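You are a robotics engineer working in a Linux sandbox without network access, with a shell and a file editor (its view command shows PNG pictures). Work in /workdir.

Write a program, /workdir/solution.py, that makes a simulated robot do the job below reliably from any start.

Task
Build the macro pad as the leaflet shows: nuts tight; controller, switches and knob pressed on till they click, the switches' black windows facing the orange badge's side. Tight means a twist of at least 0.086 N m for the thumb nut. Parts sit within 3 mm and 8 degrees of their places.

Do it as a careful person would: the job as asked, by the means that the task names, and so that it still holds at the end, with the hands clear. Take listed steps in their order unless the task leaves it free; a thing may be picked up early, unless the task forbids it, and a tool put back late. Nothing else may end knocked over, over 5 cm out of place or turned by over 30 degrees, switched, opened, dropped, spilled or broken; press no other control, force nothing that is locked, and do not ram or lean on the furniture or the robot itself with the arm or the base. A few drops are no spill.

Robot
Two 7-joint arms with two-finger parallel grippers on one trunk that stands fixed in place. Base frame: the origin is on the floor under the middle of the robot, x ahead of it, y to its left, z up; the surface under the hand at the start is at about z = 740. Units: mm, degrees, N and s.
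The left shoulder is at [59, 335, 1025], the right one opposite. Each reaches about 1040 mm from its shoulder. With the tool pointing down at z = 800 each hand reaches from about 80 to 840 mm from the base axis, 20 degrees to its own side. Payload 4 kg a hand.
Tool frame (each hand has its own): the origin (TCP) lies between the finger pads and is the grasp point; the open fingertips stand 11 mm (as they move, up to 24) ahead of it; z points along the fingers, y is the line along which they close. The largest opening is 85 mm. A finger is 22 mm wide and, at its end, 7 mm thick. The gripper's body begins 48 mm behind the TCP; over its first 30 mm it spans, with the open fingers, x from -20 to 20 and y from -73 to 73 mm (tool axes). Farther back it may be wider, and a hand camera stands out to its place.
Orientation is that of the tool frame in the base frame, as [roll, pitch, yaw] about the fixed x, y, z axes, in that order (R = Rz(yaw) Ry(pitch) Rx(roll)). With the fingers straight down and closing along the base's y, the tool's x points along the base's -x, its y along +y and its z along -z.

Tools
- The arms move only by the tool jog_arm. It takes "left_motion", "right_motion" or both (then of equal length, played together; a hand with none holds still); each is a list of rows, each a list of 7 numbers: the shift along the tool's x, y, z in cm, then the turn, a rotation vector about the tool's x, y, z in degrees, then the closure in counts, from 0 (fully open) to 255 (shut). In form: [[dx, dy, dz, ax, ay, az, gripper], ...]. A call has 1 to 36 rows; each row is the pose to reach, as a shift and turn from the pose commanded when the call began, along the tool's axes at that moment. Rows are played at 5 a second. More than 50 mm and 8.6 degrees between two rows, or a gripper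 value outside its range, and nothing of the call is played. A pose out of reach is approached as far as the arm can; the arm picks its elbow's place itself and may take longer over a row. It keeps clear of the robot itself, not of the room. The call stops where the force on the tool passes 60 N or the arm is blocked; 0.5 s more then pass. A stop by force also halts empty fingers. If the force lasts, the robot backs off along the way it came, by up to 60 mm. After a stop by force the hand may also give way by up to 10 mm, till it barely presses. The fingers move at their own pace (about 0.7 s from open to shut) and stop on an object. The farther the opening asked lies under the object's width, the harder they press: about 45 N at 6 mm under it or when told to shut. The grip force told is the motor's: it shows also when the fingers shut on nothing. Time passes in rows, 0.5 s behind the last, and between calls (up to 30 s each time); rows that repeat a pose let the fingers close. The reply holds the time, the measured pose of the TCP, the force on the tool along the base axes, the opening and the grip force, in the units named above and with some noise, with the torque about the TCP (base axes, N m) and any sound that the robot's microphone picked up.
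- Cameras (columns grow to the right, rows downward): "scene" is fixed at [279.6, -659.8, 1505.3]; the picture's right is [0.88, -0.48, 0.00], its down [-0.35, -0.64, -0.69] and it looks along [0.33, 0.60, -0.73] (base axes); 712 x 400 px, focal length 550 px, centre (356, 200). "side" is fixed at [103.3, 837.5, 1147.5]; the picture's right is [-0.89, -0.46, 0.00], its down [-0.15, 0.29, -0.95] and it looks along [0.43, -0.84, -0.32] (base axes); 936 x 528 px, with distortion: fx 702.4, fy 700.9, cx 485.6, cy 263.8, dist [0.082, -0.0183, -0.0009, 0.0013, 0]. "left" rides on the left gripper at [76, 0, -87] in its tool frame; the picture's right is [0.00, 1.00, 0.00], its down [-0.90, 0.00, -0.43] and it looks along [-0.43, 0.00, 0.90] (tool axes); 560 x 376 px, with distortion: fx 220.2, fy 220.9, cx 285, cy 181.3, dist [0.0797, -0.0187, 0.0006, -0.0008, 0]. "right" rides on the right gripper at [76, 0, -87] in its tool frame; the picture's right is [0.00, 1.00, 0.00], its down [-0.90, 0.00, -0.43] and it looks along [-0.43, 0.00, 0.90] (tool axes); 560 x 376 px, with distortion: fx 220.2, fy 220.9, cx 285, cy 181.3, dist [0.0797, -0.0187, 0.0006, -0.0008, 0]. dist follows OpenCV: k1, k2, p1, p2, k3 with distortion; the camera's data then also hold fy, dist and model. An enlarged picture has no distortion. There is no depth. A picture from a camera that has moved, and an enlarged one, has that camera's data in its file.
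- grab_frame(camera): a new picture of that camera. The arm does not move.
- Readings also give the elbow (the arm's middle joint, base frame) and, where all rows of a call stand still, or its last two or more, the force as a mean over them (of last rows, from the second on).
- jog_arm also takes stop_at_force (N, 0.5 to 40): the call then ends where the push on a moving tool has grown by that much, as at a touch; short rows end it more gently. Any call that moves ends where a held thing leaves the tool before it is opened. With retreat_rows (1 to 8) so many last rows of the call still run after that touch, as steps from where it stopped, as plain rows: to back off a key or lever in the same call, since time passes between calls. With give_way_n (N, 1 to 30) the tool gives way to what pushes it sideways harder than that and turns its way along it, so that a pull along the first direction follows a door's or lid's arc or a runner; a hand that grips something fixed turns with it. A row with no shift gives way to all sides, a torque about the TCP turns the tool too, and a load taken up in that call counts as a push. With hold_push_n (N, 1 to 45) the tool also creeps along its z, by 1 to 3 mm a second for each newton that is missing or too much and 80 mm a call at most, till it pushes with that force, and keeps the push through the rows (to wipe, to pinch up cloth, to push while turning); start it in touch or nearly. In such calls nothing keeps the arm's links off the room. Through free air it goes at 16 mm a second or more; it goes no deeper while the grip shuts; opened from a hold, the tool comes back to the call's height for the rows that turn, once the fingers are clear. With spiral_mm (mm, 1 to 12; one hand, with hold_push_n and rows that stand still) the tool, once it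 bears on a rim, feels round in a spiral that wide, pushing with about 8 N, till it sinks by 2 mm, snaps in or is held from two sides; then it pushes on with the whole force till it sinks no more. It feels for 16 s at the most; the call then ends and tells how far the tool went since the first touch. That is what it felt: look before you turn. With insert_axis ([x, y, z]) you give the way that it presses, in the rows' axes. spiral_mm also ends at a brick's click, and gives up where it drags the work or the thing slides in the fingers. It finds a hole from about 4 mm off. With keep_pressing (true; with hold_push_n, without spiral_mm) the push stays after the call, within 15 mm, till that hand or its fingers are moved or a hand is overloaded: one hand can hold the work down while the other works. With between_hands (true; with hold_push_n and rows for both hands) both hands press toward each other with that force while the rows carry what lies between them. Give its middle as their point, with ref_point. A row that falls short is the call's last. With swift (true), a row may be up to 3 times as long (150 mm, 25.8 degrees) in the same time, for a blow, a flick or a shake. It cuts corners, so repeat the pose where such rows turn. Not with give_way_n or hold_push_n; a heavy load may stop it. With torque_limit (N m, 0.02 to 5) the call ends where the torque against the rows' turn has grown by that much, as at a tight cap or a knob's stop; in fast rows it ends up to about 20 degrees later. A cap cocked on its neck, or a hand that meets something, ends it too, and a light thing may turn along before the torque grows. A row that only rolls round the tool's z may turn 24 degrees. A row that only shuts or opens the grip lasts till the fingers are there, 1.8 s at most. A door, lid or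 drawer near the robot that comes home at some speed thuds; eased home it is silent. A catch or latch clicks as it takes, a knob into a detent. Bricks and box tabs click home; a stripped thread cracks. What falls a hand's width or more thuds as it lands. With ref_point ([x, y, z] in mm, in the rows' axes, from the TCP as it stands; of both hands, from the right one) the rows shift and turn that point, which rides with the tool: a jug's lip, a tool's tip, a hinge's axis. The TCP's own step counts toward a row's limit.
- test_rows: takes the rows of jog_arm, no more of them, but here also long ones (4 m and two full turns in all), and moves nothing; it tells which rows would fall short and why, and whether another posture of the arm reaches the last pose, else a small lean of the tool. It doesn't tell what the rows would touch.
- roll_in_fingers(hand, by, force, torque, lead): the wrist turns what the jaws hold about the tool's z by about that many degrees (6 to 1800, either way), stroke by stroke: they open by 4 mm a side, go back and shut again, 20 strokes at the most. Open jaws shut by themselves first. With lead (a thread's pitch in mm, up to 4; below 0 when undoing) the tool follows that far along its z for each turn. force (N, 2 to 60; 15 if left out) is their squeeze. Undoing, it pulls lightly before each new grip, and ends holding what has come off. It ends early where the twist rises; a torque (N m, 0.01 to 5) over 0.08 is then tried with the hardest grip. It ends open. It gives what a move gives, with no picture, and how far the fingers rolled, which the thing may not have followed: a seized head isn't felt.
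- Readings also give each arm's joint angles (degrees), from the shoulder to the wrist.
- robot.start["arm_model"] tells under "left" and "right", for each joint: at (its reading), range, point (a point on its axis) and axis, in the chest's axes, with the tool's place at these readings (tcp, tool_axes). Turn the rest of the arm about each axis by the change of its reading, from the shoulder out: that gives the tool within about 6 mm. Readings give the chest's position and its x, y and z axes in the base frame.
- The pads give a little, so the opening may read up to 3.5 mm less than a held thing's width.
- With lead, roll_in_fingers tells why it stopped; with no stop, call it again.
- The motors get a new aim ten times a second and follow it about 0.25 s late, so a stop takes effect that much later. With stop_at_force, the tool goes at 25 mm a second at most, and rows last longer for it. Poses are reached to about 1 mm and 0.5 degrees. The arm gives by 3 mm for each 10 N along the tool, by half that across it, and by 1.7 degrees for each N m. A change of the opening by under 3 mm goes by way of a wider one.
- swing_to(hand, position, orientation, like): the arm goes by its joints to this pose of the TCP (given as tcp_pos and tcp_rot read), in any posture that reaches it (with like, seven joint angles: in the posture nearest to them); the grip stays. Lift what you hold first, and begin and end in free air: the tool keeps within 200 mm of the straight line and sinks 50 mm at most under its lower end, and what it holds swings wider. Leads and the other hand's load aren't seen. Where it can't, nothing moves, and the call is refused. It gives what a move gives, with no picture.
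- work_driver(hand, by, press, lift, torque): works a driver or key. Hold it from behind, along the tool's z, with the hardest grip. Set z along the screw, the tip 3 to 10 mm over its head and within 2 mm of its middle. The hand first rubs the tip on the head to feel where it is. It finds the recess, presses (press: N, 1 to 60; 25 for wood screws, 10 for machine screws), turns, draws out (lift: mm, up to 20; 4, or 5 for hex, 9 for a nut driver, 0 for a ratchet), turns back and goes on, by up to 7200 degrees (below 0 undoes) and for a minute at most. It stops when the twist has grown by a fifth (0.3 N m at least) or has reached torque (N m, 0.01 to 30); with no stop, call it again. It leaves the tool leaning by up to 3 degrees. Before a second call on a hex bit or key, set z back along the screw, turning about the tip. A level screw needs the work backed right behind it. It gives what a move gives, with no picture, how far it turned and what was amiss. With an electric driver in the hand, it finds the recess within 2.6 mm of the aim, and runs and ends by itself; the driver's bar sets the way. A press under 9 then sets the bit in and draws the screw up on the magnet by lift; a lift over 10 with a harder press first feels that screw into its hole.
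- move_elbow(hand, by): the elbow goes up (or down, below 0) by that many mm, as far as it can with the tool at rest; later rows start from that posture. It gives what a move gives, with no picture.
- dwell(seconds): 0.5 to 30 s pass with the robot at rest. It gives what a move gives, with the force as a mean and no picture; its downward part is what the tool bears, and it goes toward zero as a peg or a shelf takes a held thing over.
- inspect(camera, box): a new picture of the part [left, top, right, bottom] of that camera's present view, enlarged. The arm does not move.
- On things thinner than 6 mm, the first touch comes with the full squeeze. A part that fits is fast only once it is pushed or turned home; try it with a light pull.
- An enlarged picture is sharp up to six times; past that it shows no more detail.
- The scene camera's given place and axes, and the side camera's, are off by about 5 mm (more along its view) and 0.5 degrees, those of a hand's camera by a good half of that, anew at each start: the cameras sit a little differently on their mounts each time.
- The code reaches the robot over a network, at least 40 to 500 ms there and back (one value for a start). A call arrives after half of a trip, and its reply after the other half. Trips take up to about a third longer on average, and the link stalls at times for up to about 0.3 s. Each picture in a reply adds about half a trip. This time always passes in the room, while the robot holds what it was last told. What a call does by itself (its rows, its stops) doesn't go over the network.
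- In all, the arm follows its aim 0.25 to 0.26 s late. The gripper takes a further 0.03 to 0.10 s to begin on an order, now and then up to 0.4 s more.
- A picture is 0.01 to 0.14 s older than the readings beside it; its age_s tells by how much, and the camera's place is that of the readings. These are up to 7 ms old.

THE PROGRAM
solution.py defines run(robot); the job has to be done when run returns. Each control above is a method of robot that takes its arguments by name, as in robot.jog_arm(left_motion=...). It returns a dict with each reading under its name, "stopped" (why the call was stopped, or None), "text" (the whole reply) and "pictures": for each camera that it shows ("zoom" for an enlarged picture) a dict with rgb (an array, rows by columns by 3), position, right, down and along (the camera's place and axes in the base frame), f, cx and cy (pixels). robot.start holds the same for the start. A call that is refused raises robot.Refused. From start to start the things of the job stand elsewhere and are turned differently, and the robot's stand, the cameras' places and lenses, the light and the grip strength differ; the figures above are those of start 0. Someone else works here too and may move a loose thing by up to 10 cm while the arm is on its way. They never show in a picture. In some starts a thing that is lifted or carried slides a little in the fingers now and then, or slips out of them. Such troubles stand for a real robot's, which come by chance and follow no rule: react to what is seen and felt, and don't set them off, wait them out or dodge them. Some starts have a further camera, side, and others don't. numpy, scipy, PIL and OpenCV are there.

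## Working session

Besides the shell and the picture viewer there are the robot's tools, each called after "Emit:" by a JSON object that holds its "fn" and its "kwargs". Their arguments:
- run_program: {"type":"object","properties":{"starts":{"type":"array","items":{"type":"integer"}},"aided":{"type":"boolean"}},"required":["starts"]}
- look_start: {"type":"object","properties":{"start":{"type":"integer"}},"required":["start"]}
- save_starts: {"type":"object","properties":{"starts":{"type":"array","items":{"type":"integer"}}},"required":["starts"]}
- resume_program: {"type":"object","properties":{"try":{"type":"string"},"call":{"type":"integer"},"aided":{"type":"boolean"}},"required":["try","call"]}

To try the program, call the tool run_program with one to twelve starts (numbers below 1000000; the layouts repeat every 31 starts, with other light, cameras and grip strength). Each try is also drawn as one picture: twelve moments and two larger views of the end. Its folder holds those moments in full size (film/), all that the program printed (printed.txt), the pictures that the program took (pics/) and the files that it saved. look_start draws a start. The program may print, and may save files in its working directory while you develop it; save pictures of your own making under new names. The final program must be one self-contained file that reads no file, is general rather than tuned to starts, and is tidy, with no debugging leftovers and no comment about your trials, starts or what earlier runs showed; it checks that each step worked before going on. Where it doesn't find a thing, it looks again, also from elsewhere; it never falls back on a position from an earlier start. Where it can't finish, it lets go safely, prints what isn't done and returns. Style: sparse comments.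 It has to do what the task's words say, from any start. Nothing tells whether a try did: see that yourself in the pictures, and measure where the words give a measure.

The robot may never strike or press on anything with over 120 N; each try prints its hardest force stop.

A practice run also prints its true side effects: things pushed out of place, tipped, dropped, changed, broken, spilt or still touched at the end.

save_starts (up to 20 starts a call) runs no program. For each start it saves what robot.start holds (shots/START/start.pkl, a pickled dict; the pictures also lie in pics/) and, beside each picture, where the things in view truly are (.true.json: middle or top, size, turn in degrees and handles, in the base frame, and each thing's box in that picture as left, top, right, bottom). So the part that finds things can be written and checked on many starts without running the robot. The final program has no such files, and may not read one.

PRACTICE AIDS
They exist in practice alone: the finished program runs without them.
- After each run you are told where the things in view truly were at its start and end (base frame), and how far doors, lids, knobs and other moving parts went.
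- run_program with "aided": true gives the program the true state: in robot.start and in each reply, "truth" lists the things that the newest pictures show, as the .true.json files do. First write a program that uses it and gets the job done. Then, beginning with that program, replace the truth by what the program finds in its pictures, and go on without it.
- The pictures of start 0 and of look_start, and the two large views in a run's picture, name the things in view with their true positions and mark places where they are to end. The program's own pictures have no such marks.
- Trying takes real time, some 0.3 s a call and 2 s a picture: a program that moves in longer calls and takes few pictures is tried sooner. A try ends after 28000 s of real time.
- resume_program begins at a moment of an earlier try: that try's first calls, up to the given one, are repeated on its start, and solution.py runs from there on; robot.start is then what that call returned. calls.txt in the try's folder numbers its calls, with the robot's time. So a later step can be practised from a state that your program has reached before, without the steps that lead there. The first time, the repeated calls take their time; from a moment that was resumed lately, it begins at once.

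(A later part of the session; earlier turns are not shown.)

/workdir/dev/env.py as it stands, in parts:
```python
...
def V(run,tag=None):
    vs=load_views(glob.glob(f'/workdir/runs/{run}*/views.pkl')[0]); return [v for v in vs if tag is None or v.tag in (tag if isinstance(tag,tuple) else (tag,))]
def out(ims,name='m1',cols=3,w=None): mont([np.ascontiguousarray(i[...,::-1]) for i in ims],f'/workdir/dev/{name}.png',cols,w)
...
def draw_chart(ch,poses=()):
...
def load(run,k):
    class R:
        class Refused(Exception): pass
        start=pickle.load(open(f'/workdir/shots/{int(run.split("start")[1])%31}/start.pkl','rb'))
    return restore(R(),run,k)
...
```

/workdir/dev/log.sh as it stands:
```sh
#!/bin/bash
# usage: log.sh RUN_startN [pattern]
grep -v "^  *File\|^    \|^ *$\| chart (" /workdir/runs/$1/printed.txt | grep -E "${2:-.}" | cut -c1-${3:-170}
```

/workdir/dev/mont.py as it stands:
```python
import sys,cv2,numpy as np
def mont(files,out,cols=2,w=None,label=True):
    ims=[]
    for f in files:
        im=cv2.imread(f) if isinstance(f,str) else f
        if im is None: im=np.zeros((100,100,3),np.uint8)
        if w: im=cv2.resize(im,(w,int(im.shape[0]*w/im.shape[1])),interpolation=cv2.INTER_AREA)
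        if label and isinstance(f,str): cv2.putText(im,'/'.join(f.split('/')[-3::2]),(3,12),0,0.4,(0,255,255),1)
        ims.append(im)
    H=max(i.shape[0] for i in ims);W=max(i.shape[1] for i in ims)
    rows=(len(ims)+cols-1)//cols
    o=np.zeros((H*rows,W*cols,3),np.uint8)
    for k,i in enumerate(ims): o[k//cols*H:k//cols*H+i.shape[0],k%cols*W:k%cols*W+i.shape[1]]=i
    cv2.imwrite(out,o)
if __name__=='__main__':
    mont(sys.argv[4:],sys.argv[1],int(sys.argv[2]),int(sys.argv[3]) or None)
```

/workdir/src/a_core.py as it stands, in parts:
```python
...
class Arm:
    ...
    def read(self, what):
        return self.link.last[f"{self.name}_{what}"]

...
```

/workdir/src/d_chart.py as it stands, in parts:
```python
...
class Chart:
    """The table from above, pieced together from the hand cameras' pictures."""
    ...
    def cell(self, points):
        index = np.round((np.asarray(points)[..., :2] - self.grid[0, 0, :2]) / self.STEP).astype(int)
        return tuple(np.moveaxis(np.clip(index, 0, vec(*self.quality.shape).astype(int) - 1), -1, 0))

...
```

```bash
cd /workdir; cat dev/dbg.py; ls runs/027_start10 | head -20
```

```text
import pickle, time, os
np.set_printoptions(precision=2, suppress=True, linewidth=170)
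_n=[0]
def save_view(v,tag=''):
    d={k:x for k,x in v.__dict__.items() if k not in('cache','tool','rgb')}
    d['png']=cv2.imencode('.png',v.rgb)[1]
    if v.tool is not None: d['tool']=(v.tool.p,v.tool.R)
    d['tag']=tag; d['n']=_n[0]; _n[0]+=1; v.n=d['n']
    with open('views.pkl','ab') as f: pickle.dump(d,f)
    return v
def load_views(path):
    out=[]
    with open(path,'rb') as f:
        while True:
            try: d=pickle.load(f)
            except EOFError: return out
            v=View.__new__(View); v.__dict__.update(d); v.rgb=cv2.imdecode(d['png'],1); v.cache={}
            v.tool=Pose(*d['tool']) if 'tool' in d else None
            out.append(v)
def extra(r):
    return ' | '.join(l for l in r['text'].split('\n') if not l.startswith(('time:','left_','right_','chest','left joints','right joints')))
def show(a,tag=''):
    r=a.link.last; h=a.name
    print(tag,'t',r['time'],'p',r[h+'_tcp_pos'],'r',r[h+'_tcp_rot'],'F',a.force,'T',r[h+'_ft_torque'],'o',r[h+'_opening'],'g',r[h+'_grip_force'],extra(r)[:400])
Pose.__repr__=lambda s:f"<{s.p} tilt {s.tilt:.1f} yaw {s.yaw:.1f}>"

_calls=[0]; _link=[None]
def note(*a):
    t=_link[0].last['time'] if _link[0] else 0
    print(f'[{_calls[0]} {t:.0f}s]',*[round(x,2) if isinstance(x,float) else x for x in a],flush=True)
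_do=Link.do
def _do2(self,control,**a):
    _link[0]=self
    _calls[0]+=1
    if self.last['time']>_LIMIT[0]: _LIMIT[0]=1e9; raise Stop()
    r=_do(self,control,**a)
    if 'left the tool' in r['text']: note('   SLIP',extra(r)[:80],[self.last[h+'_tcp_pos'] for h in('left','right')])
    if 'short by' in r['text'] or 'out of reach' in r['text']: note('   SHORT',extra(r)[:300])
    elif r.get('sound') or r.get('sounds') or 'sound' in r['text'] or 'heard' in r['text']: note('   SOUND',extra(r)[:200])
    return r
Link.do=_do2
_look=Arm.look
def _look2(self,*a,**k):
    v=_look(self,*a,**k); save_view(v,sys._getframe(1).f_code.co_name+'<'+sys._getframe(2).f_code.co_name); return v
import sys
Arm.look=_look2

def revive(robot,start):
    d=pickle.load(open(f'/workdir/shots/{start%31}/start.pkl','rb'))
    robot.start={**d,**robot.start,'pictures':d['pictures']}

import traceback
def trouble_text(t):
    return str(t) if isinstance(t,Setback) else traceback.format_exc()
_STOP=[99]
def _named():
    return {**{s.name:s for s in SHAPES+PLATES+[BASE]},**{'slot:'+s.name:s for s in SLOTS}}
def _plain(o):
    if isinstance(o,Slot): return ('@','slot:'+o.name)
    if isinstance(o,(Shape,Sheet)): return ('@',o.name)
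    if isinstance(o,Arm): return ('@',o.name)
    if isinstance(o,View):
        d={k:v for k,v in o.__dict__.items() if k not in('cache','rgb')}; d['cache']={}
        return ('view',_plain(d),cv2.imencode('.png',o.rgb)[1])
    if isinstance(o,dict): return ('dict',[(_plain(k),_plain(v)) for k,v in o.items()])
    if isinstance(o,(list,set,tuple)): return (type(o).__name__,[_plain(v) for v in o])
    if isinstance(o,(Pose,Chart,Sighting)): return ('obj',type(o).__name__,_plain({k:v for k,v in o.__dict__.items() if k not in('grid',)}))
    if isinstance(o,np.ndarray) and o.size>1e4: return ('big',o.astype(np.float16))
    return o
def _back(o,names):
    if not isinstance(o,tuple): return o
    if o[0]=='@': return names[o[1]]
    if o[0]=='big': return o[1].astype(np.float32)
    if o[0]=='dict': return {_back(k,names):_back(v,names) for k,v in o[1]}
    if o[0]=='view':
        v=View.__new__(View); v.__dict__.update(_back(o[1],names)); v.rgb=cv2.imdecode(o[2],1); return v
    if o[0]=='obj':
        c=globals()[o[1]]; v=c.__new__(c); v.__dict__.update(_back(o[2],names))
        if c is Chart: v.grid=level_grid((600,0),v.table+8,v.STEP,401,621)
        return v
    return {'list':list,'set':set,'tuple':tuple}[o[0]](_back(v,names) for v in o[1])
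class Stop(BaseException): pass
_chart=[None,None]
def checkpoint(job,k):
    d={a:b for a,b in job.__dict__.items() if a not in('link','arms','chart')}
    arms=[{a:b for a,b in arm.__dict__.items() if a not in('link',)} for arm in job.arms]
    for a in arms: a['lens']={**a['lens'],'rgb':np.zeros((376,560,3),np.uint8)[:,:,:1]}
    if job.chart is not None and job.chart is not _chart[0]:
        _chart[:]=job.chart,f'chart_{k}.pkl'; pickle.dump(_plain(job.chart),open(_chart[1],'wb'))
    lens=[a.pop('lens') for a in arms]
    pickle.dump((_plain(d),_plain(arms),[{**l,'rgb':None} for l in lens],_chart[1],_plain(job.chart.sightings) if job.chart else None,_calls[0],_n[0]),open(f'state_{k}.pkl','wb'))
    if k>=_STOP[0]: raise Stop()
    return f'call {_calls[0]}'
def restore(robot,run,k):
    d,arms,lens,chart,sightings,calls,n=pickle.load(open(f'/workdir/runs/{run}/state_{k}.pkl','rb'))
    robot.start={**robot.start,'pictures':{h:{**l,'rgb':np.zeros((376,560,3),np.uint8)} for h,l in zip(('left','right'),lens)}}
    if 'left_tcp_pos' not in robot.start: robot.start={**robot.start,**robot.dwell(seconds=0.5),'pictures':robot.start['pictures']}; calls+=1
    robot.start.setdefault('chest position',[0,0,1024.8])
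    job=Builder(robot); names={**_named(),**{a.name:a for a in job.arms}}
    job.__dict__.update(_back(d,names))
    for a,b in zip(job.arms,_back(arms,names)): a.__dict__.update(b)
    job.chart=_back(pickle.load(open(f'/workdir/runs/{run}/{chart}','rb')),names); job.chart.sightings=_back(sightings,names)
    _calls[0]=calls; _link[0]=job.link
    return job
_LIMIT=[2600]; _SKIP=set()
_persist=Builder.persist
def _persist2(self,name,step):
    return True if name in _SKIP else _persist(self,name,step)
Builder.persist=_persist2
def dev_run(robot,stop=99,resume=None,limit=2600,skip=(),drop=()):
    _DROP.update({d:1 for d in drop})
    _STOP[0]=stop; _LIMIT[0]=limit; _SKIP.update(skip)
    job=restore(robot,*resume) if resume else Builder(robot)
    try: print('LEFT',job.build(resume[1] if resume else 0))
    except Stop: pass
    job.finish(); note('END'); print(' '*1900)

_DROP={}
_mount=Builder.mount
_rng=np.random.default_rng()
def _mount2(self,arm,slot):
    if _DROP.get(slot.name,0)>0:
        _DROP[slot.name]-=1
        R=self.mounting_turn(arm,slot,arm.held); at=slot.pose.p[0]*.7+_rng.uniform(-25,25)
        q=Pose(self.pad((at,_rng.uniform(-24,24),0)),R).at_height(self.table+_rng.uniform(66,88))
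        self.travel(arm,q); arm.set_grip(arm.opening+12); note('TEST DROP',self.pad.inv()(q.p)); arm.load=None
        raise Setback('test drop')
    return _mount(self,arm,slot)
Builder.mount=_mount2
_tw=[]
_learn=Arm.learn
def _learn2(self,d):
    _learn(self,d)
    with open('twist.txt','a') as f: print(self.name,round(self.twist(self.pose),1),round(lean_of(self.pose)),round(angle(self.forearm(self.pose),EZ)),*self.pose.p,*self.read('joint angles'),file=f)
Arm.learn=_learn2
calls.txt
chart_1.pkl
chart_12.pkl
chart_14.pkl
chart_16.pkl
chart_17.pkl
chart_19.pkl
chart_2.pkl
chart_22.pkl
chart_24.pkl
chart_3.pkl
chart_9.pkl
film
film.png
pics
printed.txt
solution.py
state_0.pkl
state_1.pkl
state_10.pkl
```

```bash
cd /workdir; sed -n 551,558p runs/027_start10/calls.txt | cut -c1-260; echo; dev/log.sh 027_start5 "stroke|tighten|nut at|nut top|TROUBLE|STEP (9|1)|SLIP|examined|grip |pad <|took" 185 | sed -n '/STEP 9/,$p' | sed 's/np.float64//g; s/the commanded pose.*//; s/stopped in row/ST/; s/the torque grew by the amount asked/TQ/' | head -110
```

```text
551 1201.4 s jog_arm
552 1202.6 s jog_arm
553 1203.8 s jog_arm
554 1205.2 s jog_arm
555 1206.2 s jog_arm
556 1210.6 s swing_to
557 1214.2 s jog_arm
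558 1216.9 s jog_arm

[173 247s] STEP 9 thumb nut 1 call 173
[177 252s] examined [ 415.01 -117.09  749.9 ] [((0.89), 'thumb nut')] <[ 415.48 -117.23  741.23] tilt 0.1 yaw 0.5> views 61
[177 252s] grip left final cost 0.0 2.41 lean 0.0 at [0.  0.  5.5] crowd 0.0
[182 261s] took False -0.07 opening 15.8 force 23.4 off [-0.06 -1.33  0.37]
[193 274s] nut at True [0.33 0.41 4.1 ]
[194 284s] stroke [508.2 -11.4 794.4] [-1.4  1.4  0.5] 15.7 0.0 0 
[195 295s] stroke [508.1 -12.5 793.4] [-0.9 -0.8  0.8] 16.0 -0.04 0 
[196 305s] stroke [507.8 -13.  793.3] [-0.2  0.5  0.4] 15.5 0.03 0 
[197 316s] stroke [507.6 -12.1 791.8] [-3.7  0.9  0.3] 16.0 -0.02 1 
[198 327s] stroke [508.1 -12.1 791.8] [-2.1  1.2 -1.7] 15.7 0.0 0 
[199 338s] stroke [508.2 -14.1 792.1] [-0.3 -0.7 -0.5] 16.0 -0.03 0 
[200 348s] stroke [509.  -13.1 791. ] [ 0.   1.1 -0.6] 15.5 -0.06 0 
[201 359s] stroke [508.1 -14.  791.2] [0.7 0.7 0.1] 15.5 -0.02 -97 ST 26 (left hand): TQ; 
[205 375s] tightened [506.8 -12.7 790.5] [ 0.1 -0.7 -1.5] 16.2 0.09 60 
[208 388s] stroke [507.3 -12.3 790.7] [-0.5  0.  -0.1] 15.8 -0.06 0 
[209 390s] stroke [507.2 -12.3 790.5] [-0.2  0.1  0.6] 15.8 0.04 4 ST 2 (left hand): TQ; 
[213 402s] tightened [507.4 -12.3 790.8] [-1.  -0.1 -0.2] 15.5 0.01 60 
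[216 417s] stroke [507.6 -13.2 791. ] [-1.9 -0.9  0.1] 15.8 -0.07 0 
[217 418s] stroke [507.4 -12.8 791.2] [-1.9  2.1  0.9] 15.8 0.04 6 ST 2 (left hand): TQ; 
[221 431s] tightened [507.2 -13.1 790.9] [-1.  -0.8 -0.4] 15.8 0.04 60 
[228 441s] nut top 0.4
[228 441s] TROUBLE the thumb nut 1 did not come tight
[254 469s] pad <[ 0.25 -0.33  0.15] tilt 0.0 yaw -0.4> 0.87
[258 474s] examined [507.24 -12.82 767.5 ] [((0.88), 'thumb nut')] <[506.62 -12.2  761.97] tilt 5.1 yaw 133.0> views 80
[261 484s] stroke [507.9 -13.1 790.9] [ 0.7  0.1 -0.7] 15.5 0.04 8 ST 3 (left hand): TQ; 
[265 496s] tightened [507.  -13.6 791. ] [ 1.  -2.4 -0.8] 16.1 0.01 60 
[268 504s] stroke [506.8 -13.  791.3] [-0.9 -0.8 -0.3] 15.7 -0.04 129 ST 7 (left hand): TQ; 
[272 519s] tightened [507.1 -12.  790.8] [-0.4 -1.   0.1] 15.8 0.04 60 
[275 532s] stroke [506.5 -12.4 789.7] [-0.2  0.9  0.2] 15.6 0.05 -109 ST 25 (left hand): TQ; 
[279 547s] tightened [506.9 -12.  790.7] [-2.6  0.5 -0.1] 16.2 0.02 60 
[282 551s] stroke [506.7 -13.4 790.5] [ 0.6 -0.2 -0.2] 15.6 0.03 14 ST 3 (left hand): TQ; 
[286 564s] tightened [506.4 -12.7 790.8] [-3.7  1.7  0.7] 16.1 0.07 60 
[289 578s] stroke [507.7 -12.6 790.4] [ 0.7 -2.7  1.5] 15.8 -0.04 0 
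[290 579s] stroke [507.6 -10.8 790.4] [0.7 1.  0.2] 15.8 0.03 8 ST 3 (left hand): TQ; 
[294 591s] tightened [506.8 -12.  790.1] [0.1 0.5 1.8] 15.9 0.05 60 
[297 596s] stroke [506.9 -12.7 790.6] [-0.2 -0.5  0.9] 15.7 0.04 9 ST 3 (left hand): TQ; 
[301 609s] tightened [506.6 -12.5 790.3] [-3.1  1.5  0.4] 15.7 0.0 60 
[304 624s] stroke [507.1 -12.1 789.9] [-0.5  1.2  0.3] 15.6 0.0 0 
[305 625s] stroke [506.1 -14.4 790.5] [-1.5  0.8 -0.6] 15.6 0.09 4 ST 2 (left hand): TQ; 
[309 636s] tightened [507.3 -12.3 790.8] [ 0.1 -0.2  0.5] 15.8 0.03 60 
[312 641s] stroke [506.3 -12.2 790.3] [ 0.2  0.3 -0.1] 15.4 0.05 4 ST 2 (left hand): TQ; 
[316 652s] tightened [507.1 -12.7 790.5] [ 1.4 -1.7  0.5] 15.6 0.11 60 
[319 666s] stroke [507.  -12.  789.7] [-1.1 -0.2  0.7] 16.1 -0.04 0 
[320 668s] stroke [506.9 -11.3 790.3] [-0.6  0.5 -0.4] 15.6 0.03 22 ST 3 (left hand): TQ; 
[324 679s] tightened [507.2 -12.2 790.4] [-0.8 -0.1  0.2] 16.1 0.12 60 
[331 689s] nut top 0.0
[331 689s] TROUBLE the thumb nut 1 did not come tight
[357 718s] pad <[0.46 0.07 0.08] tilt 0.0 yaw -0.1> 0.86
[361 723s] examined [506.7  -13.01 767.5 ] [((0.87), 'thumb nut')] <[507.07 -12.61 762.06] tilt 0.1 yaw -5.2> views 97
[364 733s] stroke [506.7 -11.  791.7] [-1.2  0.1  0.6] 15.6 0.0 21 ST 3 (left hand): TQ; 
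[368 746s] tightened [507.2 -12.1 791.9] [ 0.2 -0.1  0.9] 16.1 0.07 60 
[371 751s] stroke [506.7 -13.1 791.6] [-0.1 -0.6  0.3] 15.6 0.05 21 ST 3 (left hand): TQ; 
[375 763s] tightened [507.2 -12.4 791.4] [ 0.4 -2.6  0. ] 16.0 0.05 60 
[378 777s] stroke [507.5 -12.8 791.1] [-0.8 -0.3  2.3] 16.1 0.03 0 
[379 778s] stroke [507.1 -12.  791. ] [-0.9  0.7  0. ] 15.7 0.05 22 ST 3 (left hand): TQ; 
[383 790s] tightened [507.  -13.2 791.2] [-2.5  0.3  0.6] 15.7 0.09 60 
[386 804s] stroke [507.4 -12.7 790.9] [ 0.2 -0.1 -0.3] 15.9 -0.03 0 
[387 818s] stroke [507.  -12.6 789.9] [0.7 0.9 1. ] 16.0 0.02 -37 ST 28 (left hand): TQ; 
[391 831s] tightened [507.1 -12.9 790.4] [-1.2 -2.  -0.2] 16.2 0.04 60 
[394 835s] stroke [506.7 -11.9 790.9] [-0.6  2.   0.3] 15.5 -0.03 23 ST 3 (left hand): TQ; 
[398 849s] tightened [507.1 -12.7 790.6] [ 0.7 -0.1 -0.4] 15.9 0.11 60 
[401 862s] stroke [507.1 -12.9 790.1] [-0.6  0.  -0.6] 15.7 -0.07 0 
[402 863s] stroke [507.1 -13.4 790.3] [0.2 0.2 0. ] 15.7 0.03 9 ST 3 (left hand): TQ; 
[406 875s] tightened [506.8 -12.6 790.9] [0.  1.1 0.7] 15.7 0.0 60 
[409 879s] stroke [506.8 -13.  790.7] [-0.3 -1.1  1.2] 15.9 0.0 0 ST 2 (left hand): TQ; 
[413 892s] tightened [507.3 -12.4 790.7] [ 0.5 -0.6 -0.2] 15.5 0.01 60 
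[416 897s] stroke [507.2 -12.5 791.5] [-0.2  0.5  1.1] 15.7 0.02 40 ST 3 (left hand): TQ; 
[420 910s] tightened [506.7 -12.9 791.5] [-0.4 -0.6  2.7] 15.9 0.05 60 
[423 922s] stroke [506.7 -13.4 791.2] [-0.2  1.   0.7] 15.5 -0.01 -144 ST 23 (left hand): TQ; 
[427 938s] tightened [508.5 -11.5 791.3] [ 2.8  0.4 -0.8] 16.1 0.03 60 
[434 948s] nut top 0.3
[434 948s] TROUBLE the thumb nut 1 did not come tight
[460 977s] pad <[-0.03  0.71  0.14] tilt 0.0 yaw -0.6> 0.88
[464 982s] examined [506.22 -14.19 767.5 ] [((0.88), 'thumb nut')] <[506.62 -14.02 761.35] tilt 0.1 yaw 1.6> views 114
[467 992s] stroke [505.9 -13.6 791.6] [ 0.1 -0.1 -0.2] 15.5 0.03 9 ST 3 (left hand): TQ; 
[471 1004s] tightened [506.7 -13.9 791.5] [-0.5 -0.1  0. ] 15.9 0.0 60 
[474 1017s] stroke [506.8 -14.4 791.7] [-1.8  1.2 -0.4] 15.8 -0.09 0 
[475 1018s] stroke [506.6 -14.4 791.8] [-0.7  0.6 -0.2] 15.7 0.01 9 ST 3 (left hand): TQ; 
[479 1030s] tightened [505.9 -14.6 791.8] [-1.4  0.   1.5] 16.1 0.0 60 
[482 1043s] stroke [505.9 -14.5 790.4] [ 0.2 -0.4  0.7] 15.6 0.05 -111 ST 25 (left hand): TQ; 
[486 1058s] tightened [506.4 -13.9 790.3] [-0.3 -1.3  0.3] 16.1 0.01 60 
[489 1069s] stroke [506.1 -14.7 789.7] [-0.5 -1.   0.1] 15.8 0.0 -144 ST 23 (left hand): TQ; 
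[493 1085s] tightened [506.6 -14.2 790.3] [ 0.  -0.3  0.4] 15.4 0.0 60 
[496 1097s] stroke [507.2 -13.4 789.4] [0.  1.2 0.5] 15.7 0.08 -111 ST 25 (left hand): TQ; 
[500 1112s] tightened [505.9 -14.8 790.7] [-2.4  2.   3.5] 15.3 0.05 60 
[503 1125s] stroke [506.1 -13.7 789.9] [-1.2  0.   0.9] 15.7 -0.06 0 
[504 1126s] stroke [506.2 -14.  789.9] [-0.3 -0.5  0.5] 15.7 0.05 3 ST 2 (left hand): TQ; 
[508 1137s] tightened [506.1 -14.3 790. ] [-2.9  2.2  0.6] 15.5 0.04 60 
[511 1142s] stroke [506.5 -14.2 790.3] [ 0.2 -0.6  1. ] 15.7 0.06 5 ST 2 (left hand): TQ; 
[515 1154s] tightened [506.6 -13.8 790.7] [-1.3  0.1  1.2] 15.7 -0.01 60 
[518 1168s] stroke [506.7 -14.  789.2] [0.7 0.2 0. ] 15.7 -0.01 -98 ST 26 (left hand): TQ; 
[522 1176s] tightened [506.4 -14.3 791. ] [-0.5  0.8  0.8] 15.7 -0.01 16 ST 9 (left hand): TQ; 
[528 1184s] nut top 0.3
[528 1184s] STEP 10 thumb nut 2 call 528
[532 1189s] examined [676.67 107.73 749.9 ] [((0.95), 'thumb nut')] <[676.77 108.06 739.98] tilt 0.1 yaw -3.3> views 116
[532 1189s] grip left final cost 0.0 1.74 lean 0.0 at [0.  0.  5.5] crowd 0.0
[536 1195s] took False 0.03 opening 15.6 force 22.4 off [0.22 0.11 0.07]
[547 1207s] nut at True [-0.37  0.07  3.91]
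[548 1216s] stroke [365.2  76.6 793. ] [-2.5  1.5 -0.2] 15.3 -0.01 0 
[549 1226s] stroke [364.9  75.8 792.4] [-1.8 -0.1 -0.4] 16.1 -0.02 0 
[550 1236s] stroke [364.8  76.  792.3] [0.5 0.7 0.4] 15.9 0.02 0 
[551 1246s] stroke [364.6  76.2 791.9] [-1.1  0.6  0.1] 16.2 0.01 0 
[552 1255s] stroke [364.9  75.6 791.6] [1.1 0.1 0.6] 15.7 0.02 0 
[553 1265s] stroke [365.5  75.7 790.4] [ 1.  -0.1  0.3] 16.0 -0.04 0 
[554 1275s] stroke [365.9  76.5 790.5] [0.  2.3 0.3] 15.6 0.01 0 
[555 1284s] stroke [365.1  75.8 789.6] [-0.8 -0.6  0.4] 15.6 0.0 -97 ST 26 (left hand): TQ; 
[559 1299s] tightened [365.3  75.4 790. ] [1.2 0.6 1.4] 15.8 -0.02 60 
[562 1312s] stroke [365.5  75.7 789.7] [1.9 0.3 2.6] 16.2 0.0 0 
[563 1313s] stroke [365.4  75.7 789.6] [ 0.8 -0.9  0.2] 15.5 0.06 11 ST 3 (left hand): TQ; 
[567 1326s] tightened [365.   75.6 790.6] [ 2.8 -1.1  0.6] 16.0 0.09 60 
```

```bash
cd /workdir; dev/log.sh 027_start5 "took" 100 | head -6; echo; dev/log.sh 027_start12 "" 175 | grep -v "stroke" | sed -n '/STEP 9/,$p' | sed 's/np.float64//g; s/the commanded pose.*//; s/stopped in row/ST/; s/the torque grew by the amount asked/TQ/' | grep -v "marks\|slot \|stray" | head -75
```

```text
[66 104s] took False -0.44 opening 56.0 force 22.1 off [ 0.25 -0.55  0.24]
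[86 133s] took False -0.42 opening 56.1 force 21.8 off [-0.89  0.19  0.63]
[109 165s] took False 0.06 opening 56.2 force 20.8 off [ 0.02 -0.5  -0.16]
[134 202s] took False -0.65 opening 56.0 force 22.3 off [-0.28  0.25  0.65]
[182 261s] took False -0.07 opening 15.8 force 23.4 off [-0.06 -1.33  0.37]
[536 1195s] took False 0.03 opening 15.6 force 22.4 off [0.22 0.11 0.07]

[190 294s] STEP 9 thumb nut 1 call 190
[194 299s] examined [ 378.07 -117.74  749.7 ] [((0.92), 'thumb nut')] <[ 378.46 -117.84  740.28] tilt 0.2 yaw 2.6> views 67
[194 299s] grip left final cost 0.0 2.32 lean 0.0 at [0.  0.  5.5] crowd 0.0
[200 308s] took False 0.03 opening 15.9 force 33.7 off [-0.2  -0.44 -0.03]
[203 313s] held [-0.1   0.15  0.04] tilt 3.43 score 0.81 agree 0.97 view 69
[207 318s] nut at True [ 0.31 -0.16  6.61]
[214 325s] nut at True [-0.21  0.05  4.01]
[226 420s] tightened [386.2  87.9 789.6] [-0.5 -0.1 -0.2] 15.5 -0.07 48 ST 25 (left hand): TQ; 
[232 428s] nut top 0.5
[232 428s] STEP 10 thumb nut 2 call 232
[237 439s] examined [ 761.14 -151.09  749.7 ] [((0.93), 'thumb nut')] <[ 761.34 -151.35  739.88] tilt 0.1 yaw -4.0> views 71
[237 439s] grip right moving cost 27.98 28.26 lean 12.0 at [0.  0.  7.5] crowd 0.0
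[241 446s] took False 0.7 opening 15.9 force 34.9 off [-0.22  1.38 -0.26]
[244 451s] set down -0.3 lean 11.7 opening 15.9
[250 458s] examined [ 439.99 -215.93  749.7 ] [((0.92), 'thumb nut')] <[ 440.24 -216.25  739.66] tilt 0.2 yaw 0.5> views 73
[250 458s] grip right final cost 0.0 1.74 lean 0.0 at [0.  0.  5.5] crowd 0.0
[254 465s] took False 0.03 opening 15.7 force 30.1 off [-0.5   1.26 -0.03]
[257 468s] held [0.17 0.17 0.06] tilt 3.18 score 0.9 agree 0.98 view 75
[265 477s] nut at True [0.15 0.53 5.89]
[272 484s] nut at True [-1.03  0.25  3.69]
[284 585s] tightened [549.1  50.9 789.6] [-1.1 -0.5  0.4] 15.7 -0.06 34 ST 18 (right hand): TQ; 
[290 593s] nut top 0.6
[290 593s] STEP 11 thumb nut 3 call 290
[294 600s] examined [ 700.11 -303.38  749.7 ] [((0.91), 'thumb nut')] <[ 699.79 -303.6   739.42] tilt 0.2 yaw 0.7> views 77
[294 600s] grip right final cost 0.0 2.39 lean 0.0 at [0.  0.  5.5] crowd 0.0
[298 607s] took False 0.53 opening 16.1 force 32.8 off [ 0.62 -0.45 -0.13]
[301 613s] TEST DROP [-51.67   3.41  72.09]
thumb nut 3: test drop
[301 613s] TROUBLE test drop
[327 643s] pad <[1.23 0.93 0.13] tilt 0.0 yaw 0.7> 0.8
[331 648s] examined [416.94  71.03 767.3 ] [((0.92), 'thumb nut')] <[415.21  71.19 766.04] tilt 5.0 yaw 162.6> views 94
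[331 648s] grip left final cost 0.0 2.79 lean 0.0 at [0.  0.  5.5] crowd 0.0
[335 657s] took False -0.05 opening 16.1 force 32.1 off [ 0.46 -0.85  0.05]
[338 662s] held [-0.    0.32  0.04] tilt 3.54 score 0.76 agree 0.96 view 96
[346 670s] nut at True [-0.07 -0.79  7.79]
[353 677s] nut at True [-0.87 -0.32  7.99]
[356 680s] held [ 0.14 -0.04  0.01] tilt 4.57 score 0.81 agree 0.96 view 98
[360 684s] nut at True [-0.25  0.12  5.19]
[364 689s] nut at True [-0.18 -0.07  5.59]
[365 696s] spiral the left tool went since the first touch: [-1.7, 0.6, 0.0] | ST 2 (left hand): it sank and bears again, or is held from two sides; the commanded 
thumb nut 3: the thumb nut 3 did not go into its place
[366 697s] TROUBLE the thumb nut 3 did not go into its place
[368 701s] set down 1.53 lean 4.57 opening 16.1
[396 734s] pad <[-1.18  0.56  0.15] tilt 0.0 yaw -0.7> 0.81
[400 739s] examined [433.47 166.78 749.7 ] [((0.92), 'thumb nut')] <[433.9  166.75 740.32] tilt 0.2 yaw -4.5> views 115
[400 739s] grip left final cost 0.0 3.11 lean 0.0 at [0.  0.  5.5] crowd 0.0
[404 747s] took False -0.17 opening 15.5 force 35.3 off [0.51 1.37 0.17]
[407 751s] held [0.05 0.19 0.05] tilt 3.22 score 0.82 agree 0.97 view 117
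[415 760s] nut at True [0.19 0.22 4.1 ]
[427 850s] tightened [385.8  51.5 789.6] [-1.4 -0.7  0.5] 16.0 -0.04 16 ST 9 (left hand): TQ; 
[433 857s] nut top 0.5
[433 857s] STEP 12 thumb nut 4 call 433
[439 871s] examined [ 762.77 -315.74  749.7 ] [((0.41), 'thumb nut')] <[ 762.77 -315.71  734.85] tilt 0.0 yaw -3.2> views 119
[443 879s] examined [599.44   2.94 749.7 ] [((0.94), 'yellow switch'), ((0.63), 'thumb nut')] <[599.3    3.17 747.86] tilt 0.1 yaw -42.6> views 121
[447 885s] examined [471.13 -15.98 749.7 ] [((1.0), 'yellow switch'), ((0.61), 'thumb nut')] <[471.13 -15.79 747.34] tilt 0.0 yaw 106.1> views 123
[451 890s] examined [604.59 -45.91 749.7 ] [((1.0), 'yellow switch'), ((0.6), 'thumb nut')] <[604.66 -45.68 747.36] tilt 0.0 yaw -159.1> views 125
[455 896s] examined [428.43 -40.75 749.7 ] [((0.99), 'yellow switch'), ((0.64), 'thumb nut')] <[428.43 -40.54 748.24] tilt 0.1 yaw 136.3> views 127
[459 901s] examined [430.16 -98.66 749.7 ] [((0.99), 'yellow switch'), ((0.67), 'thumb nut')] <[430.12 -98.43 747.84] tilt 0.0 yaw 2.6> views 129
[463 907s] examined [ 646.8 -137.4  749.7] [((1.01), 'yellow switch'), ((0.6), 'thumb nut')] <[ 646.73 -137.21  751.44] tilt 0.0 yaw -170.0> views 131
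[467 912s] examined [ 658.3  -278.73  749.7 ] [((0.99), 'yellow switch'), ((0.64), 'thumb nut')] <[ 658.35 -278.51  748.68] tilt 0.0 yaw -76.2> views 133
[471 918s] examined [ 579.82 -182.69  749.7 ] [((0.89), 'yellow switch'), ((0.27), 'thumb nut')] <[ 581.6  -187.77  746.66] tilt 106.5 yaw -72.4> views 135
thumb nut 4: no thumb nut is in sight
[471 918s] TROUBLE no thumb nut is in sight
[498 959s] pad <[ 0.09 -0.05  0.09] tilt 0.0 yaw -0.6> 0.81
[503 969s] examined [ 826.8  -328.07  749.7 ] [((0.99), 'thumb nut')] <[ 831.83 -332.41  737.54] tilt 0.1 yaw 0.7> views 152
thumb nut 4: the right hand has no way to take hold
[503 969s] TROUBLE the right hand has no way to take hold
[529 1003s] pad <[0.06 0.05 0.13] tilt 0.0 yaw -0.0> 0.81
[534 1014s] examined [ 826.8  -328.16  749.7 ] [((0.99), 'thumb nut')] <[ 832.15 -332.58  737.1 ] tilt 0.1 yaw -0.1> views 169
thumb nut 4: the right hand has no way to take hold
[534 1014s] TROUBLE the right hand has no way to take hold
[560 1047s] pad <[ 0.04 -0.15  0.04] tilt 0.0 yaw 0.0> 0.79
[565 1057s] examined [ 827.4  -328.54  749.7 ] [((0.98), 'thumb nut')] <[ 832.01 -332.55  737.42] tilt 0.1 yaw -4.0> views 186
thumb nut 4: the right hand has no way to take hold
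[565 1057s] TROUBLE the right hand has no way to take hold
```

```bash
cd /workdir; cat dev/env.py | head -100; ls runs/027_start12/*.pkl | xargs -n1 basename | tr '\n' ' '
```

```text
import glob,sys
sys.path.insert(0,'/workdir/dev')
from mont import mont
for _f in sorted(glob.glob('/workdir/src/*.py'))+['/workdir/dev/dbg.py']: exec(compile(open(_f).read(),_f,'exec'))
def V(run,tag=None):
    vs=load_views(glob.glob(f'/workdir/runs/{run}*/views.pkl')[0]); return [v for v in vs if tag is None or v.tag in (tag if isinstance(tag,tuple) else (tag,))]
def out(ims,name='m1',cols=3,w=None): mont([np.ascontiguousarray(i[...,::-1]) for i in ims],f'/workdir/dev/{name}.png',cols,w)
def overlay(v,shape,pose,half=None,k=2,reach=.5):
    im=cv2.resize(v.rgb,None,fx=k,fy=k,interpolation=cv2.INTER_CUBIC)
    im=(255*(im/255.)**.7).astype(np.uint8)
    at,ac,gap,cl=edge_gaps(shape,pose,v,reach)
    for p,c,g in zip((v.project(at)+.5)*k-.5,cl,gap): cv2.circle(im,tuple(np.round(p).astype(int).tolist()),1,(255,0,255) if c>.5 and abs(g)<.25 else (0,255,255),-1)
    if half:
        c=((v.project(pose(shape.middle)))*k).astype(int); h=half*k
        im=cv2.copyMakeBorder(im,h,h,h,h,0); c=np.clip(c,0,np.array(im.shape[1::-1])-2*h); im=im[c[1]:c[1]+2*h,c[0]:c[0]+2*h]
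    return im
def fit_dims(make,x0,sets,iters=4,**kw):
    x=dict(x0); keys=list(x)
    for it in range(iters):
        sh=make(**x)
        for s in sets: s[0]=refine(sh,s[0],s[1],reaches=(1,.6,.4),prior=s[2] if len(s)>2 else None)[0]
        def cost(sh):
            c=0;n=0
            for s in sets:
                p=refine(sh,s[0],s[1],reaches=(.5,),prior=s[2] if len(s)>2 else None)[0]
                for v in s[1]:
                    _,_,g,cl=edge_gaps(sh,p,v,.6); c+=(cl*np.exp(-.5*(g/.2)**2)-.5).sum()
            return -c
        for k in keys:
            d=[-.4,-.2,-.1,0,.1,.2,.4]; cs=[cost(make(**{**x,k:x[k]+e})) for e in d]; x[k]=round(x[k]+d[int(np.argmin(cs))],2)
        print(x,min(cs))
    return x
def old_views(s,tag):
    out=[]
    for d in pickle.load(open(f'/workdir/runs/007_start{s}/shots.pkl','rb')):
        if d['tag']==tag:
            v=View(d); v.tool=Pose(d['tcp'],d['R']); v.opening=d['opening']; v.hand=d['hand']; v.truth=d.get('truth'); out.append(v)
    return out
def mosaic(vs,z=740,step=1.0):
    g=level_grid((620,0),z,step,int(760/step),int(1200/step))
    best=np.full(g.shape[:2],-1e9); im=np.zeros((*g.shape[:2],3),np.uint8)
    for v in vs:
        c,m=v.sample(g)
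        d=g-v.pos; sc=-np.linalg.norm(d[...,:2],axis=-1)/np.abs(d[...,2])+np.minimum(m,30)/100
        sc[(m<1)|(d@v.axes[2]<0)]=-1e9
        k=sc>best; im[k]=c[k]; best[k]=sc[k]
    return im[::-1,::-1].copy()
def surveys(keys=None):
    sets={}
    for s in keys or (32,34,38,43,4,5,8,9,13):
        vs=V(f'019_start{s}','survey') if s>31 else old_views(s,'survey')
        for h in ('left','right'):
            g=white_gains([v for v in vs if v.hand==h])
            for v in vs:
                if v.hand==h: v.balance(g)
        sets[s]=vs
    return sets
def draw_chart(ch,poses=()):
    im=mosaic(ch.views,748)
    px=lambda p:(int(600-p[1]),int(380-(p[0]-620)))
    g=level_grid((620,0),0,1,760,1200)[::-1,::-1]
    im[(ch.room[ch.cell(g)]<=0)&(grow(ch.room[ch.cell(g)]>0,1))]=(0,255,255)
    c=ch.card_height(g)>0; im[c]=im[c]*vec(1,.6,.6)
    for s in ch.sightings:
        sh,o=max(s.odds.items(),key=lambda x:x[1])
        cv2.circle(im,px(s.point),14,(255,0,255),1); cv2.putText(im,f"{sh.name[0].upper()}{o*100:.0f}",np.add(px(s.point),(14,5)).tolist(),0,.55,(255,0,0),2)
    for p in poses:
        if p is None: continue
        cv2.polylines(im,[np.array([px(q) for q in p([(92,28,0),(-92,28,0),(-92,-28,0),(92,-28,0)])])],True,(255,0,255),1); cv2.circle(im,px(p((82,0,0))),5,(255,0,255),-1)
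    return im
def pairs(run):
    d=glob.glob(f'/workdir/runs/{run}*')[0]; vs=load_views(d+'/views.pkl'); out=[]
    with open(d+'/pairs.pkl','rb') as f:
        while True:
            try: a,b,p,o=pickle.load(f)
            except EOFError: return out
            out.append((vs[a],vs[b],p,o))
def crop(v,p,half=22,n=110):
    pt=Patch(v,p,None,half,2*half/n); return v.sample(pt.grid)[0][:n,:n].copy()
def crop_fit(v,shape,pose,half=20,n=120):
    p=pose(shape.middle); pt=Patch(v,p,None,half,2*half/n); im=v.sample(pt.grid)[0][:n,:n].copy()
    im=(255*(im/255.)**.7).astype(np.uint8)
    at,ac,gap,cl=edge_gaps(shape,pose,v,.5); d=at-v.pos
    uv=d@pt.axes.T*(norm(p-v.pos)/(d@pt.sight))[:,None]/pt.step+pt.n
    for (x,y),c,g in zip(np.round(uv).astype(int),cl,gap):
        if 0<=x<n and 0<=y<n: im[y,x]=(255,0,255) if c>.5 and abs(g)<.3 else (0,255,255)
    return im
def load(run,k):
    class R:
        class Refused(Exception): pass
        start=pickle.load(open(f'/workdir/shots/{int(run.split("start")[1])%31}/start.pkl','rb'))
    return restore(R(),run,k)
def pad_in(job,v):
    top=job.pad.raised(20.1)
    p,s=refine(PLATES[-1],top,v if isinstance(v,list) else [v],(3,2,1.2,.7,.5),(top,(3,3,.2,.1,.1,2)),job.blockers(top)); return p.level().at_height(job.table)
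chart_1.pkl chart_12.pkl chart_2.pkl chart_3.pkl chart_9.pkl state_0.pkl state_1.pkl state_10.pkl state_11.pkl state_12.pkl state_2.pkl state_3.pkl state_4.pkl state_5.pkl state_6.pkl state_7.pkl state_8.pkl state_9.pkl views.pkl 
```

```bash
cd /workdir; cat > dev/t.py <<'E'
exec(open('/workdir/dev/env.py').read())
vs=V('027_start12')
job=load('027_start12',12)
ch=Chart(job.table,vs[133+3:133+3+12])
print([v.tag for v in vs[134:154]])
print('cards',ch.cards[ch.cell(np.array([(0,y,0) for y in range(-420,-200,20)]))[1]])
im=draw_chart(ch)[0:520,600:1200]
out([im,vs[152].rgb,vs[153].rgb],cols=3,w=560)
E
python3 dev/t.py
```

```text
['peek<examine', 'peek<examine', 'peek<examine', 'survey<take_stock', 'survey<take_stock', 'survey<take_stock', 'survey<take_stock', 'survey<take_stock', 'survey<take_stock', 'survey<take_stock', 'survey<take_stock', 'survey<take_stock', 'survey<take_stock', 'survey<take_stock', 'survey<take_stock', 'peek<view_along', 'peek<view_along', 'peek<view_along', 'peek<examine', 'peek<examine']
cards [ 702.  702.  702.  702. 2000. 2000. 2000. 2000. 2000.  786.  786.]
```

View /workdir/dev/m1.png

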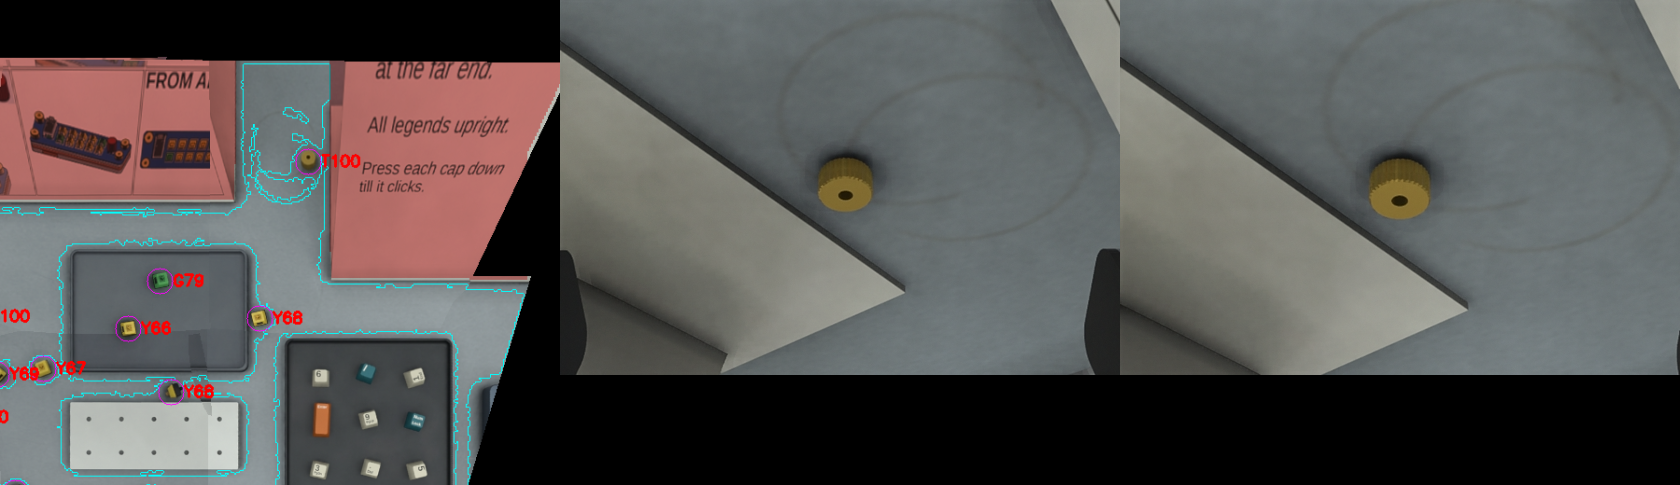

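```bash
cd /workdir; grep -n "^right" runs/027_start10/twist.txt | awk '$5>535 && $5<660 && $6<-20 && $6>-230' | sed -n 1,16p | cut -c1-140; grep -n "" runs/027_start10/calls.txt | sed -n 1,3p; ls runs/027_start10/pics | head -3; ls runs/027_start10/pics | wc -l; cat runs/*/twist.txt | awk '{ if ($9<-5 || $13<-5 || $8>100 || $8<-100 || $10>100 || $10<-100 || $12>100 || $12<-100) print }' | head -20
```

```text
82:right 106.9 0 70 658.6 -35.0 800.7 15.2 66.2 -33.6 47.6 32.0 73.0 59.2
83:right 106.7 0 67 658.1 -36.9 782.9 14.9 67.1 -33.1 49.0 32.1 70.7 58.9
187:right 32.6 0 56 614.1 -209.9 829.6 -3.4 50.6 -30.1 76.5 26.5 59.8 129.2
190:right 47.3 0 62 599.0 -56.1 828.5 13.4 54.9 -29.3 66.6 26.3 64.6 116.8
191:right 133.7 0 61 623.0 -63.9 800.7 21.0 56.2 -9.2 63.1 8.4 61.3 41.6
192:right 134.4 0 62 621.8 -60.6 803.6 21.5 56.1 -9.1 62.7 8.6 61.9 41.1
204:right 47.6 0 62 602.4 -51.6 828.4 7.0 60.9 -48.4 64.8 43.7 71.4 107.4
205:right 208.2 29 77 616.4 -39.5 795.0 37.3 65.1 -8.5 51.3 35.4 78.1 -31.6
206:right 208.6 29 76 618.2 -41.7 784.2 37.1 65.9 -8.2 51.7 35.4 76.8 -31.8
244:right 44.4 52 97 568.0 -77.8 776.5 -7.6 86.5 -57.9 40.7 13.5 92.2 114.1
245:right 44.5 52 98 569.0 -77.1 779.9 -7.5 86.3 -57.7 40.5 13.2 92.3 114.1
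246:right 66.7 0 60 607.6 -115.3 828.0 2.4 56.3 -40.8 70.3 36.3 66.3 90.3
247:right 76.5 0 55 535.9 -42.9 828.0 9.8 52.9 -41.3 78.9 36.6 62.0 77.9
248:right 116.3 29 51 545.3 -56.8 798.7 31.2 52.3 -23.5 86.4 56.8 60.8 51.9
249:right 117.5 29 50 545.0 -54.6 785.7 31.8 53.6 -22.8 86.3 57.3 59.8 50.9
305:right 55.6 47 86 627.7 -47.3 778.1 -4.1 80.4 -41.5 41.3 -3.0 79.9 109.8
1:1 2.3 s jog_arm
2:2 2.5 s inspect
3:3 3.0 s inspect
000_left.json
000_left.png
000_right.json
910
left -1.1 0 50 355.0 446.1 929.5 -76.9 53.0 -100.3 118.0 52.8 80.6 118.4
left 149.9 35 33 436.9 125.5 796.0 63.4 44.7 48.6 144.2 -139.6 44.7 -18.7
left 150.3 35 36 439.1 126.9 784.0 62.2 47.6 47.9 144.1 -140.8 47.6 -18.1
left -1.1 0 51 361.1 449.2 930.8 -75.5 55.8 -101.9 116.6 54.4 84.0 116.9
right 165.4 39 40 468.1 -176.9 795.0 33.9 39.8 -3.1 141.2 141.7 41.3 16.6
right 168.2 39 42 467.5 -180.1 783.2 33.2 42.5 -3.3 141.7 144.1 44.0 14.0
right 30.9 47 77 468.5 -118.5 775.9 14.8 61.7 17.7 79.5 133.0 -84.3 -21.9
right 31.2 47 77 467.7 -118.4 781.4 14.8 61.2 17.7 79.6 133.1 -84.8 -22.2
right 66.6 0 45 505.5 -156.4 829.4 44.2 40.9 36.4 98.6 149.6 -50.6 -39.8
right 78.3 0 42 435.5 -86.2 828.5 57.6 38.2 37.5 104.8 149.1 -47.4 -49.7
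right 132.5 29 45 445.2 -95.8 799.9 87.7 56.8 61.0 108.6 150.2 -38.1 -65.6
right 134.5 29 43 443.7 -96.0 786.9 87.3 58.1 59.9 109.1 148.6 -36.7 -65.1
right 174.1 0 55 494.4 44.3 810.5 70.9 63.6 66.1 77.8 122.2 -74.9 -136.1
right -1.4 1 51 359.7 -445.2 929.5 23.7 14.6 55.2 119.8 164.5 -53.1 20.5
```

```bash
cd /workdir; dev/log.sh 027_start1 "" 150 | grep -v "stroke" | sed -n '/STEP 13/,$p' | sed 's/np.float64//g; s/the commanded pose.*//; s/stopped in row/ST/; s/the torque grew by the amount asked/TQ/; s/: the force on the tool.*//' | grep -E "STEP|SLIP|TROUBLE|pressed|SOUND|SHORT" | head -70; dev/log.sh 027_start1 "tightened|nut at|nut top" 90
```

```text
[637 1472s] STEP 13 controller call 637
[662 1516s] TROUBLE test drop
[697 1564s] TROUBLE the fingers did not get the controller
[769 1677s] pressed 8 [-0.41  0.22 -0.41] [0.2 0.4 0.7]
[770 1679s] pressed 16 [-0.41  0.22 -0.81] [-3.4  1.4 15. ]
[771 1680s] pressed 28 [-0.41  0.22 -0.91] [-3.33  0.62 15.4 ]
[772 1682s]    SOUND heard: snap
[773 1683s] STEP 14 green switch 1 call 773
[800 1744s]    SOUND heard: snap | ST 8 (left hand)
[800 1744s] pressed 8 [-0.06 -0.5   0.75] [0.7 0.1 1. ]
[802 1746s] STEP 15 green switch 2 call 802
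[837 1830s]    SLIP ST 2 (left hand): the held thing left the tool; 
[837 1830s] TROUBLE the green switch slipped out of the fingers
[964 2091s] TROUBLE the green switch 2 did not go into its place
[1041 2244s] TROUBLE test drop
[1112 2380s]    SOUND heard: snap | ST 8 (left hand)
[1112 2380s] pressed 8 [-0.04  0.27  0.37] [ 0.2 -0.2  1.3]
[1114 2382s] STEP 16 yellow switch 1 call 1114
[1129 2410s]    SOUND heard: snap | ST 7 (left hand)
[1129 2410s] pressed 8 [-0.06  0.64  0.55] [ 1.2 -0.8 -0.1]
[1131 2412s] STEP 17 yellow switch 2 call 1131
[1147 2437s]    SOUND heard: snap | ST 8 (left hand)
[1147 2437s] pressed 8 [-0.43 -0.45  0.66] [-0.7 -0.7  0.8]
[1149 2439s] STEP 18 yellow switch 3 call 1149
[1161 2462s] TROUBLE test drop
[1205 2520s]    SOUND heard: snap | ST 8 (left hand)
[1205 2520s] pressed 8 [-0.16 -0.23  0.56] [ 0.5 -0.3  0.3]
[1207 2522s] STEP 19 yellow switch 4 call 1207
[1242 2588s]    SOUND heard: snap | ST 9 (left hand)
[1242 2588s] pressed 8 [-0.2  -0.4  -0.14] [0.5 0.6 0.5]
[1244 2590s] STEP 20 yellow switch 5 call 1244
[1285 2671s]    SOUND heard: snap | ST 8 (left hand)
[1285 2671s] pressed 8 [ 0.1  -0.51  0.57] [ 0.6 -0.3  0.8]
[1286 2672s]    SOUND heard: pop
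[1291 2681s] pressed with the fingertips -0.2 0
[1291 2681s] STEP 21 yellow switch 6 call 1291
[1303 2708s] TROUBLE test drop
[1400 2886s]    SOUND heard: snap | ST 8 (left hand)
[1400 2886s] pressed 8 [0.24 0.3  0.85] [0.5 0.4 0.6]
[1401 2887s]    SOUND heard: pop
[1406 2897s] pressed with the fingertips 0.2 0
[1406 2897s] STEP 22 yellow switch 7 call 1406
[1427 2935s]    SOUND heard: snap | ST 9 (right hand)
[1427 2935s] pressed 8 [ 0.24 -0.08  0.84] [ 0.3 -0.1  0.5]
[1429 2937s] STEP 23 yellow switch 8 call 1429
[1439 2957s] TROUBLE test drop
[204 326s] nut at True [ 0.26 -0.45  4.11]
[216 430s] tightened [622.5  70.7 789.6] [ 0.9  0.2 -0.2] 16.0 0.06 60 
[224 453s] tightened [622.5  71.  790.4] [ 0.8 -0.8  0. ] 15.7 0.02 16 stopped in row 9 (l
[230 461s] nut top 0.4
[250 488s] nut at True [ 0.77 -0.4   5.8 ]
[253 492s] nut at True [-0.09 -0.31  5.6 ]
[264 503s] nut at True [-0.66  0.16  8.19]
[269 508s] nut at True [ 0.53 -0.32  5.69]
[278 565s] nut top -4.0
[330 694s] tightened [456.9 131.2 792.3] [-3.5  0.5  1. ] 15.5 -0.01 60 
[337 713s] tightened [456.5 130.7 792.5] [-3.3  0.8  0.9] 16.0 0.06 60 
[344 732s] tightened [456.6 131.  792.6] [-3.3  1.   1.2] 16.1 0.02 60 
[352 753s] nut top -3.9
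[399 825s] tightened [464.8 156.7 792.1] [2.5 0.1 0.9] 15.9 0.01 60 
[407 854s] tightened [464.5 155.8 792. ] [ 0.4  0.1 -0.5] 15.9 0.07 60 
[414 882s] tightened [464.8 156.7 791.3] [ 0.5 -0.7 -0.2] 15.8 0.07 60 
[422 911s] tightened [463.8 156.4 791.1] [-3.3  0.1  0. ] 16.1 0.05 60 
[430 939s] tightened [463.8 156.4 791. ] [-0.7  0.8 -0.1] 15.9 0.05 60 
[437 962s] tightened [464.  156.6 792. ] [1.  0.6 1.4] 15.6 0.11 60 
[444 990s] tightened [463.7 156.9 790.8] [-0.3 -0.6 -0.4] 15.9 0.11 59 
[451 1018s] tightened [464.1 156.4 790.9] [ 0.4  0.1 -0.2] 15.9 0.11 60 
[458 1041s] tightened [464.9 156.4 790.5] [-0.3  0.2  0.2] 15.7 0.0 26 stopped in row 14 (
[464 1049s] nut top 0.3
[583 1227s] nut at True [ 0.12 -0.1   4.11]
[595 1318s] tightened [430.7 317.7 789.7] [0.8 0.2 0.4] 15.4 0.01 41 stopped in row 22 (le
[601 1327s] nut top 0.3
[619 1357s] nut at True [-0.34 -0.21  4.11]
[631 1464s] tightened [493.1 163.2 789.8] [-0.1  1.1 -0.1] 15.5 0.01 48 stopped in row 25 
[637 1472s] nut top 0.5
```

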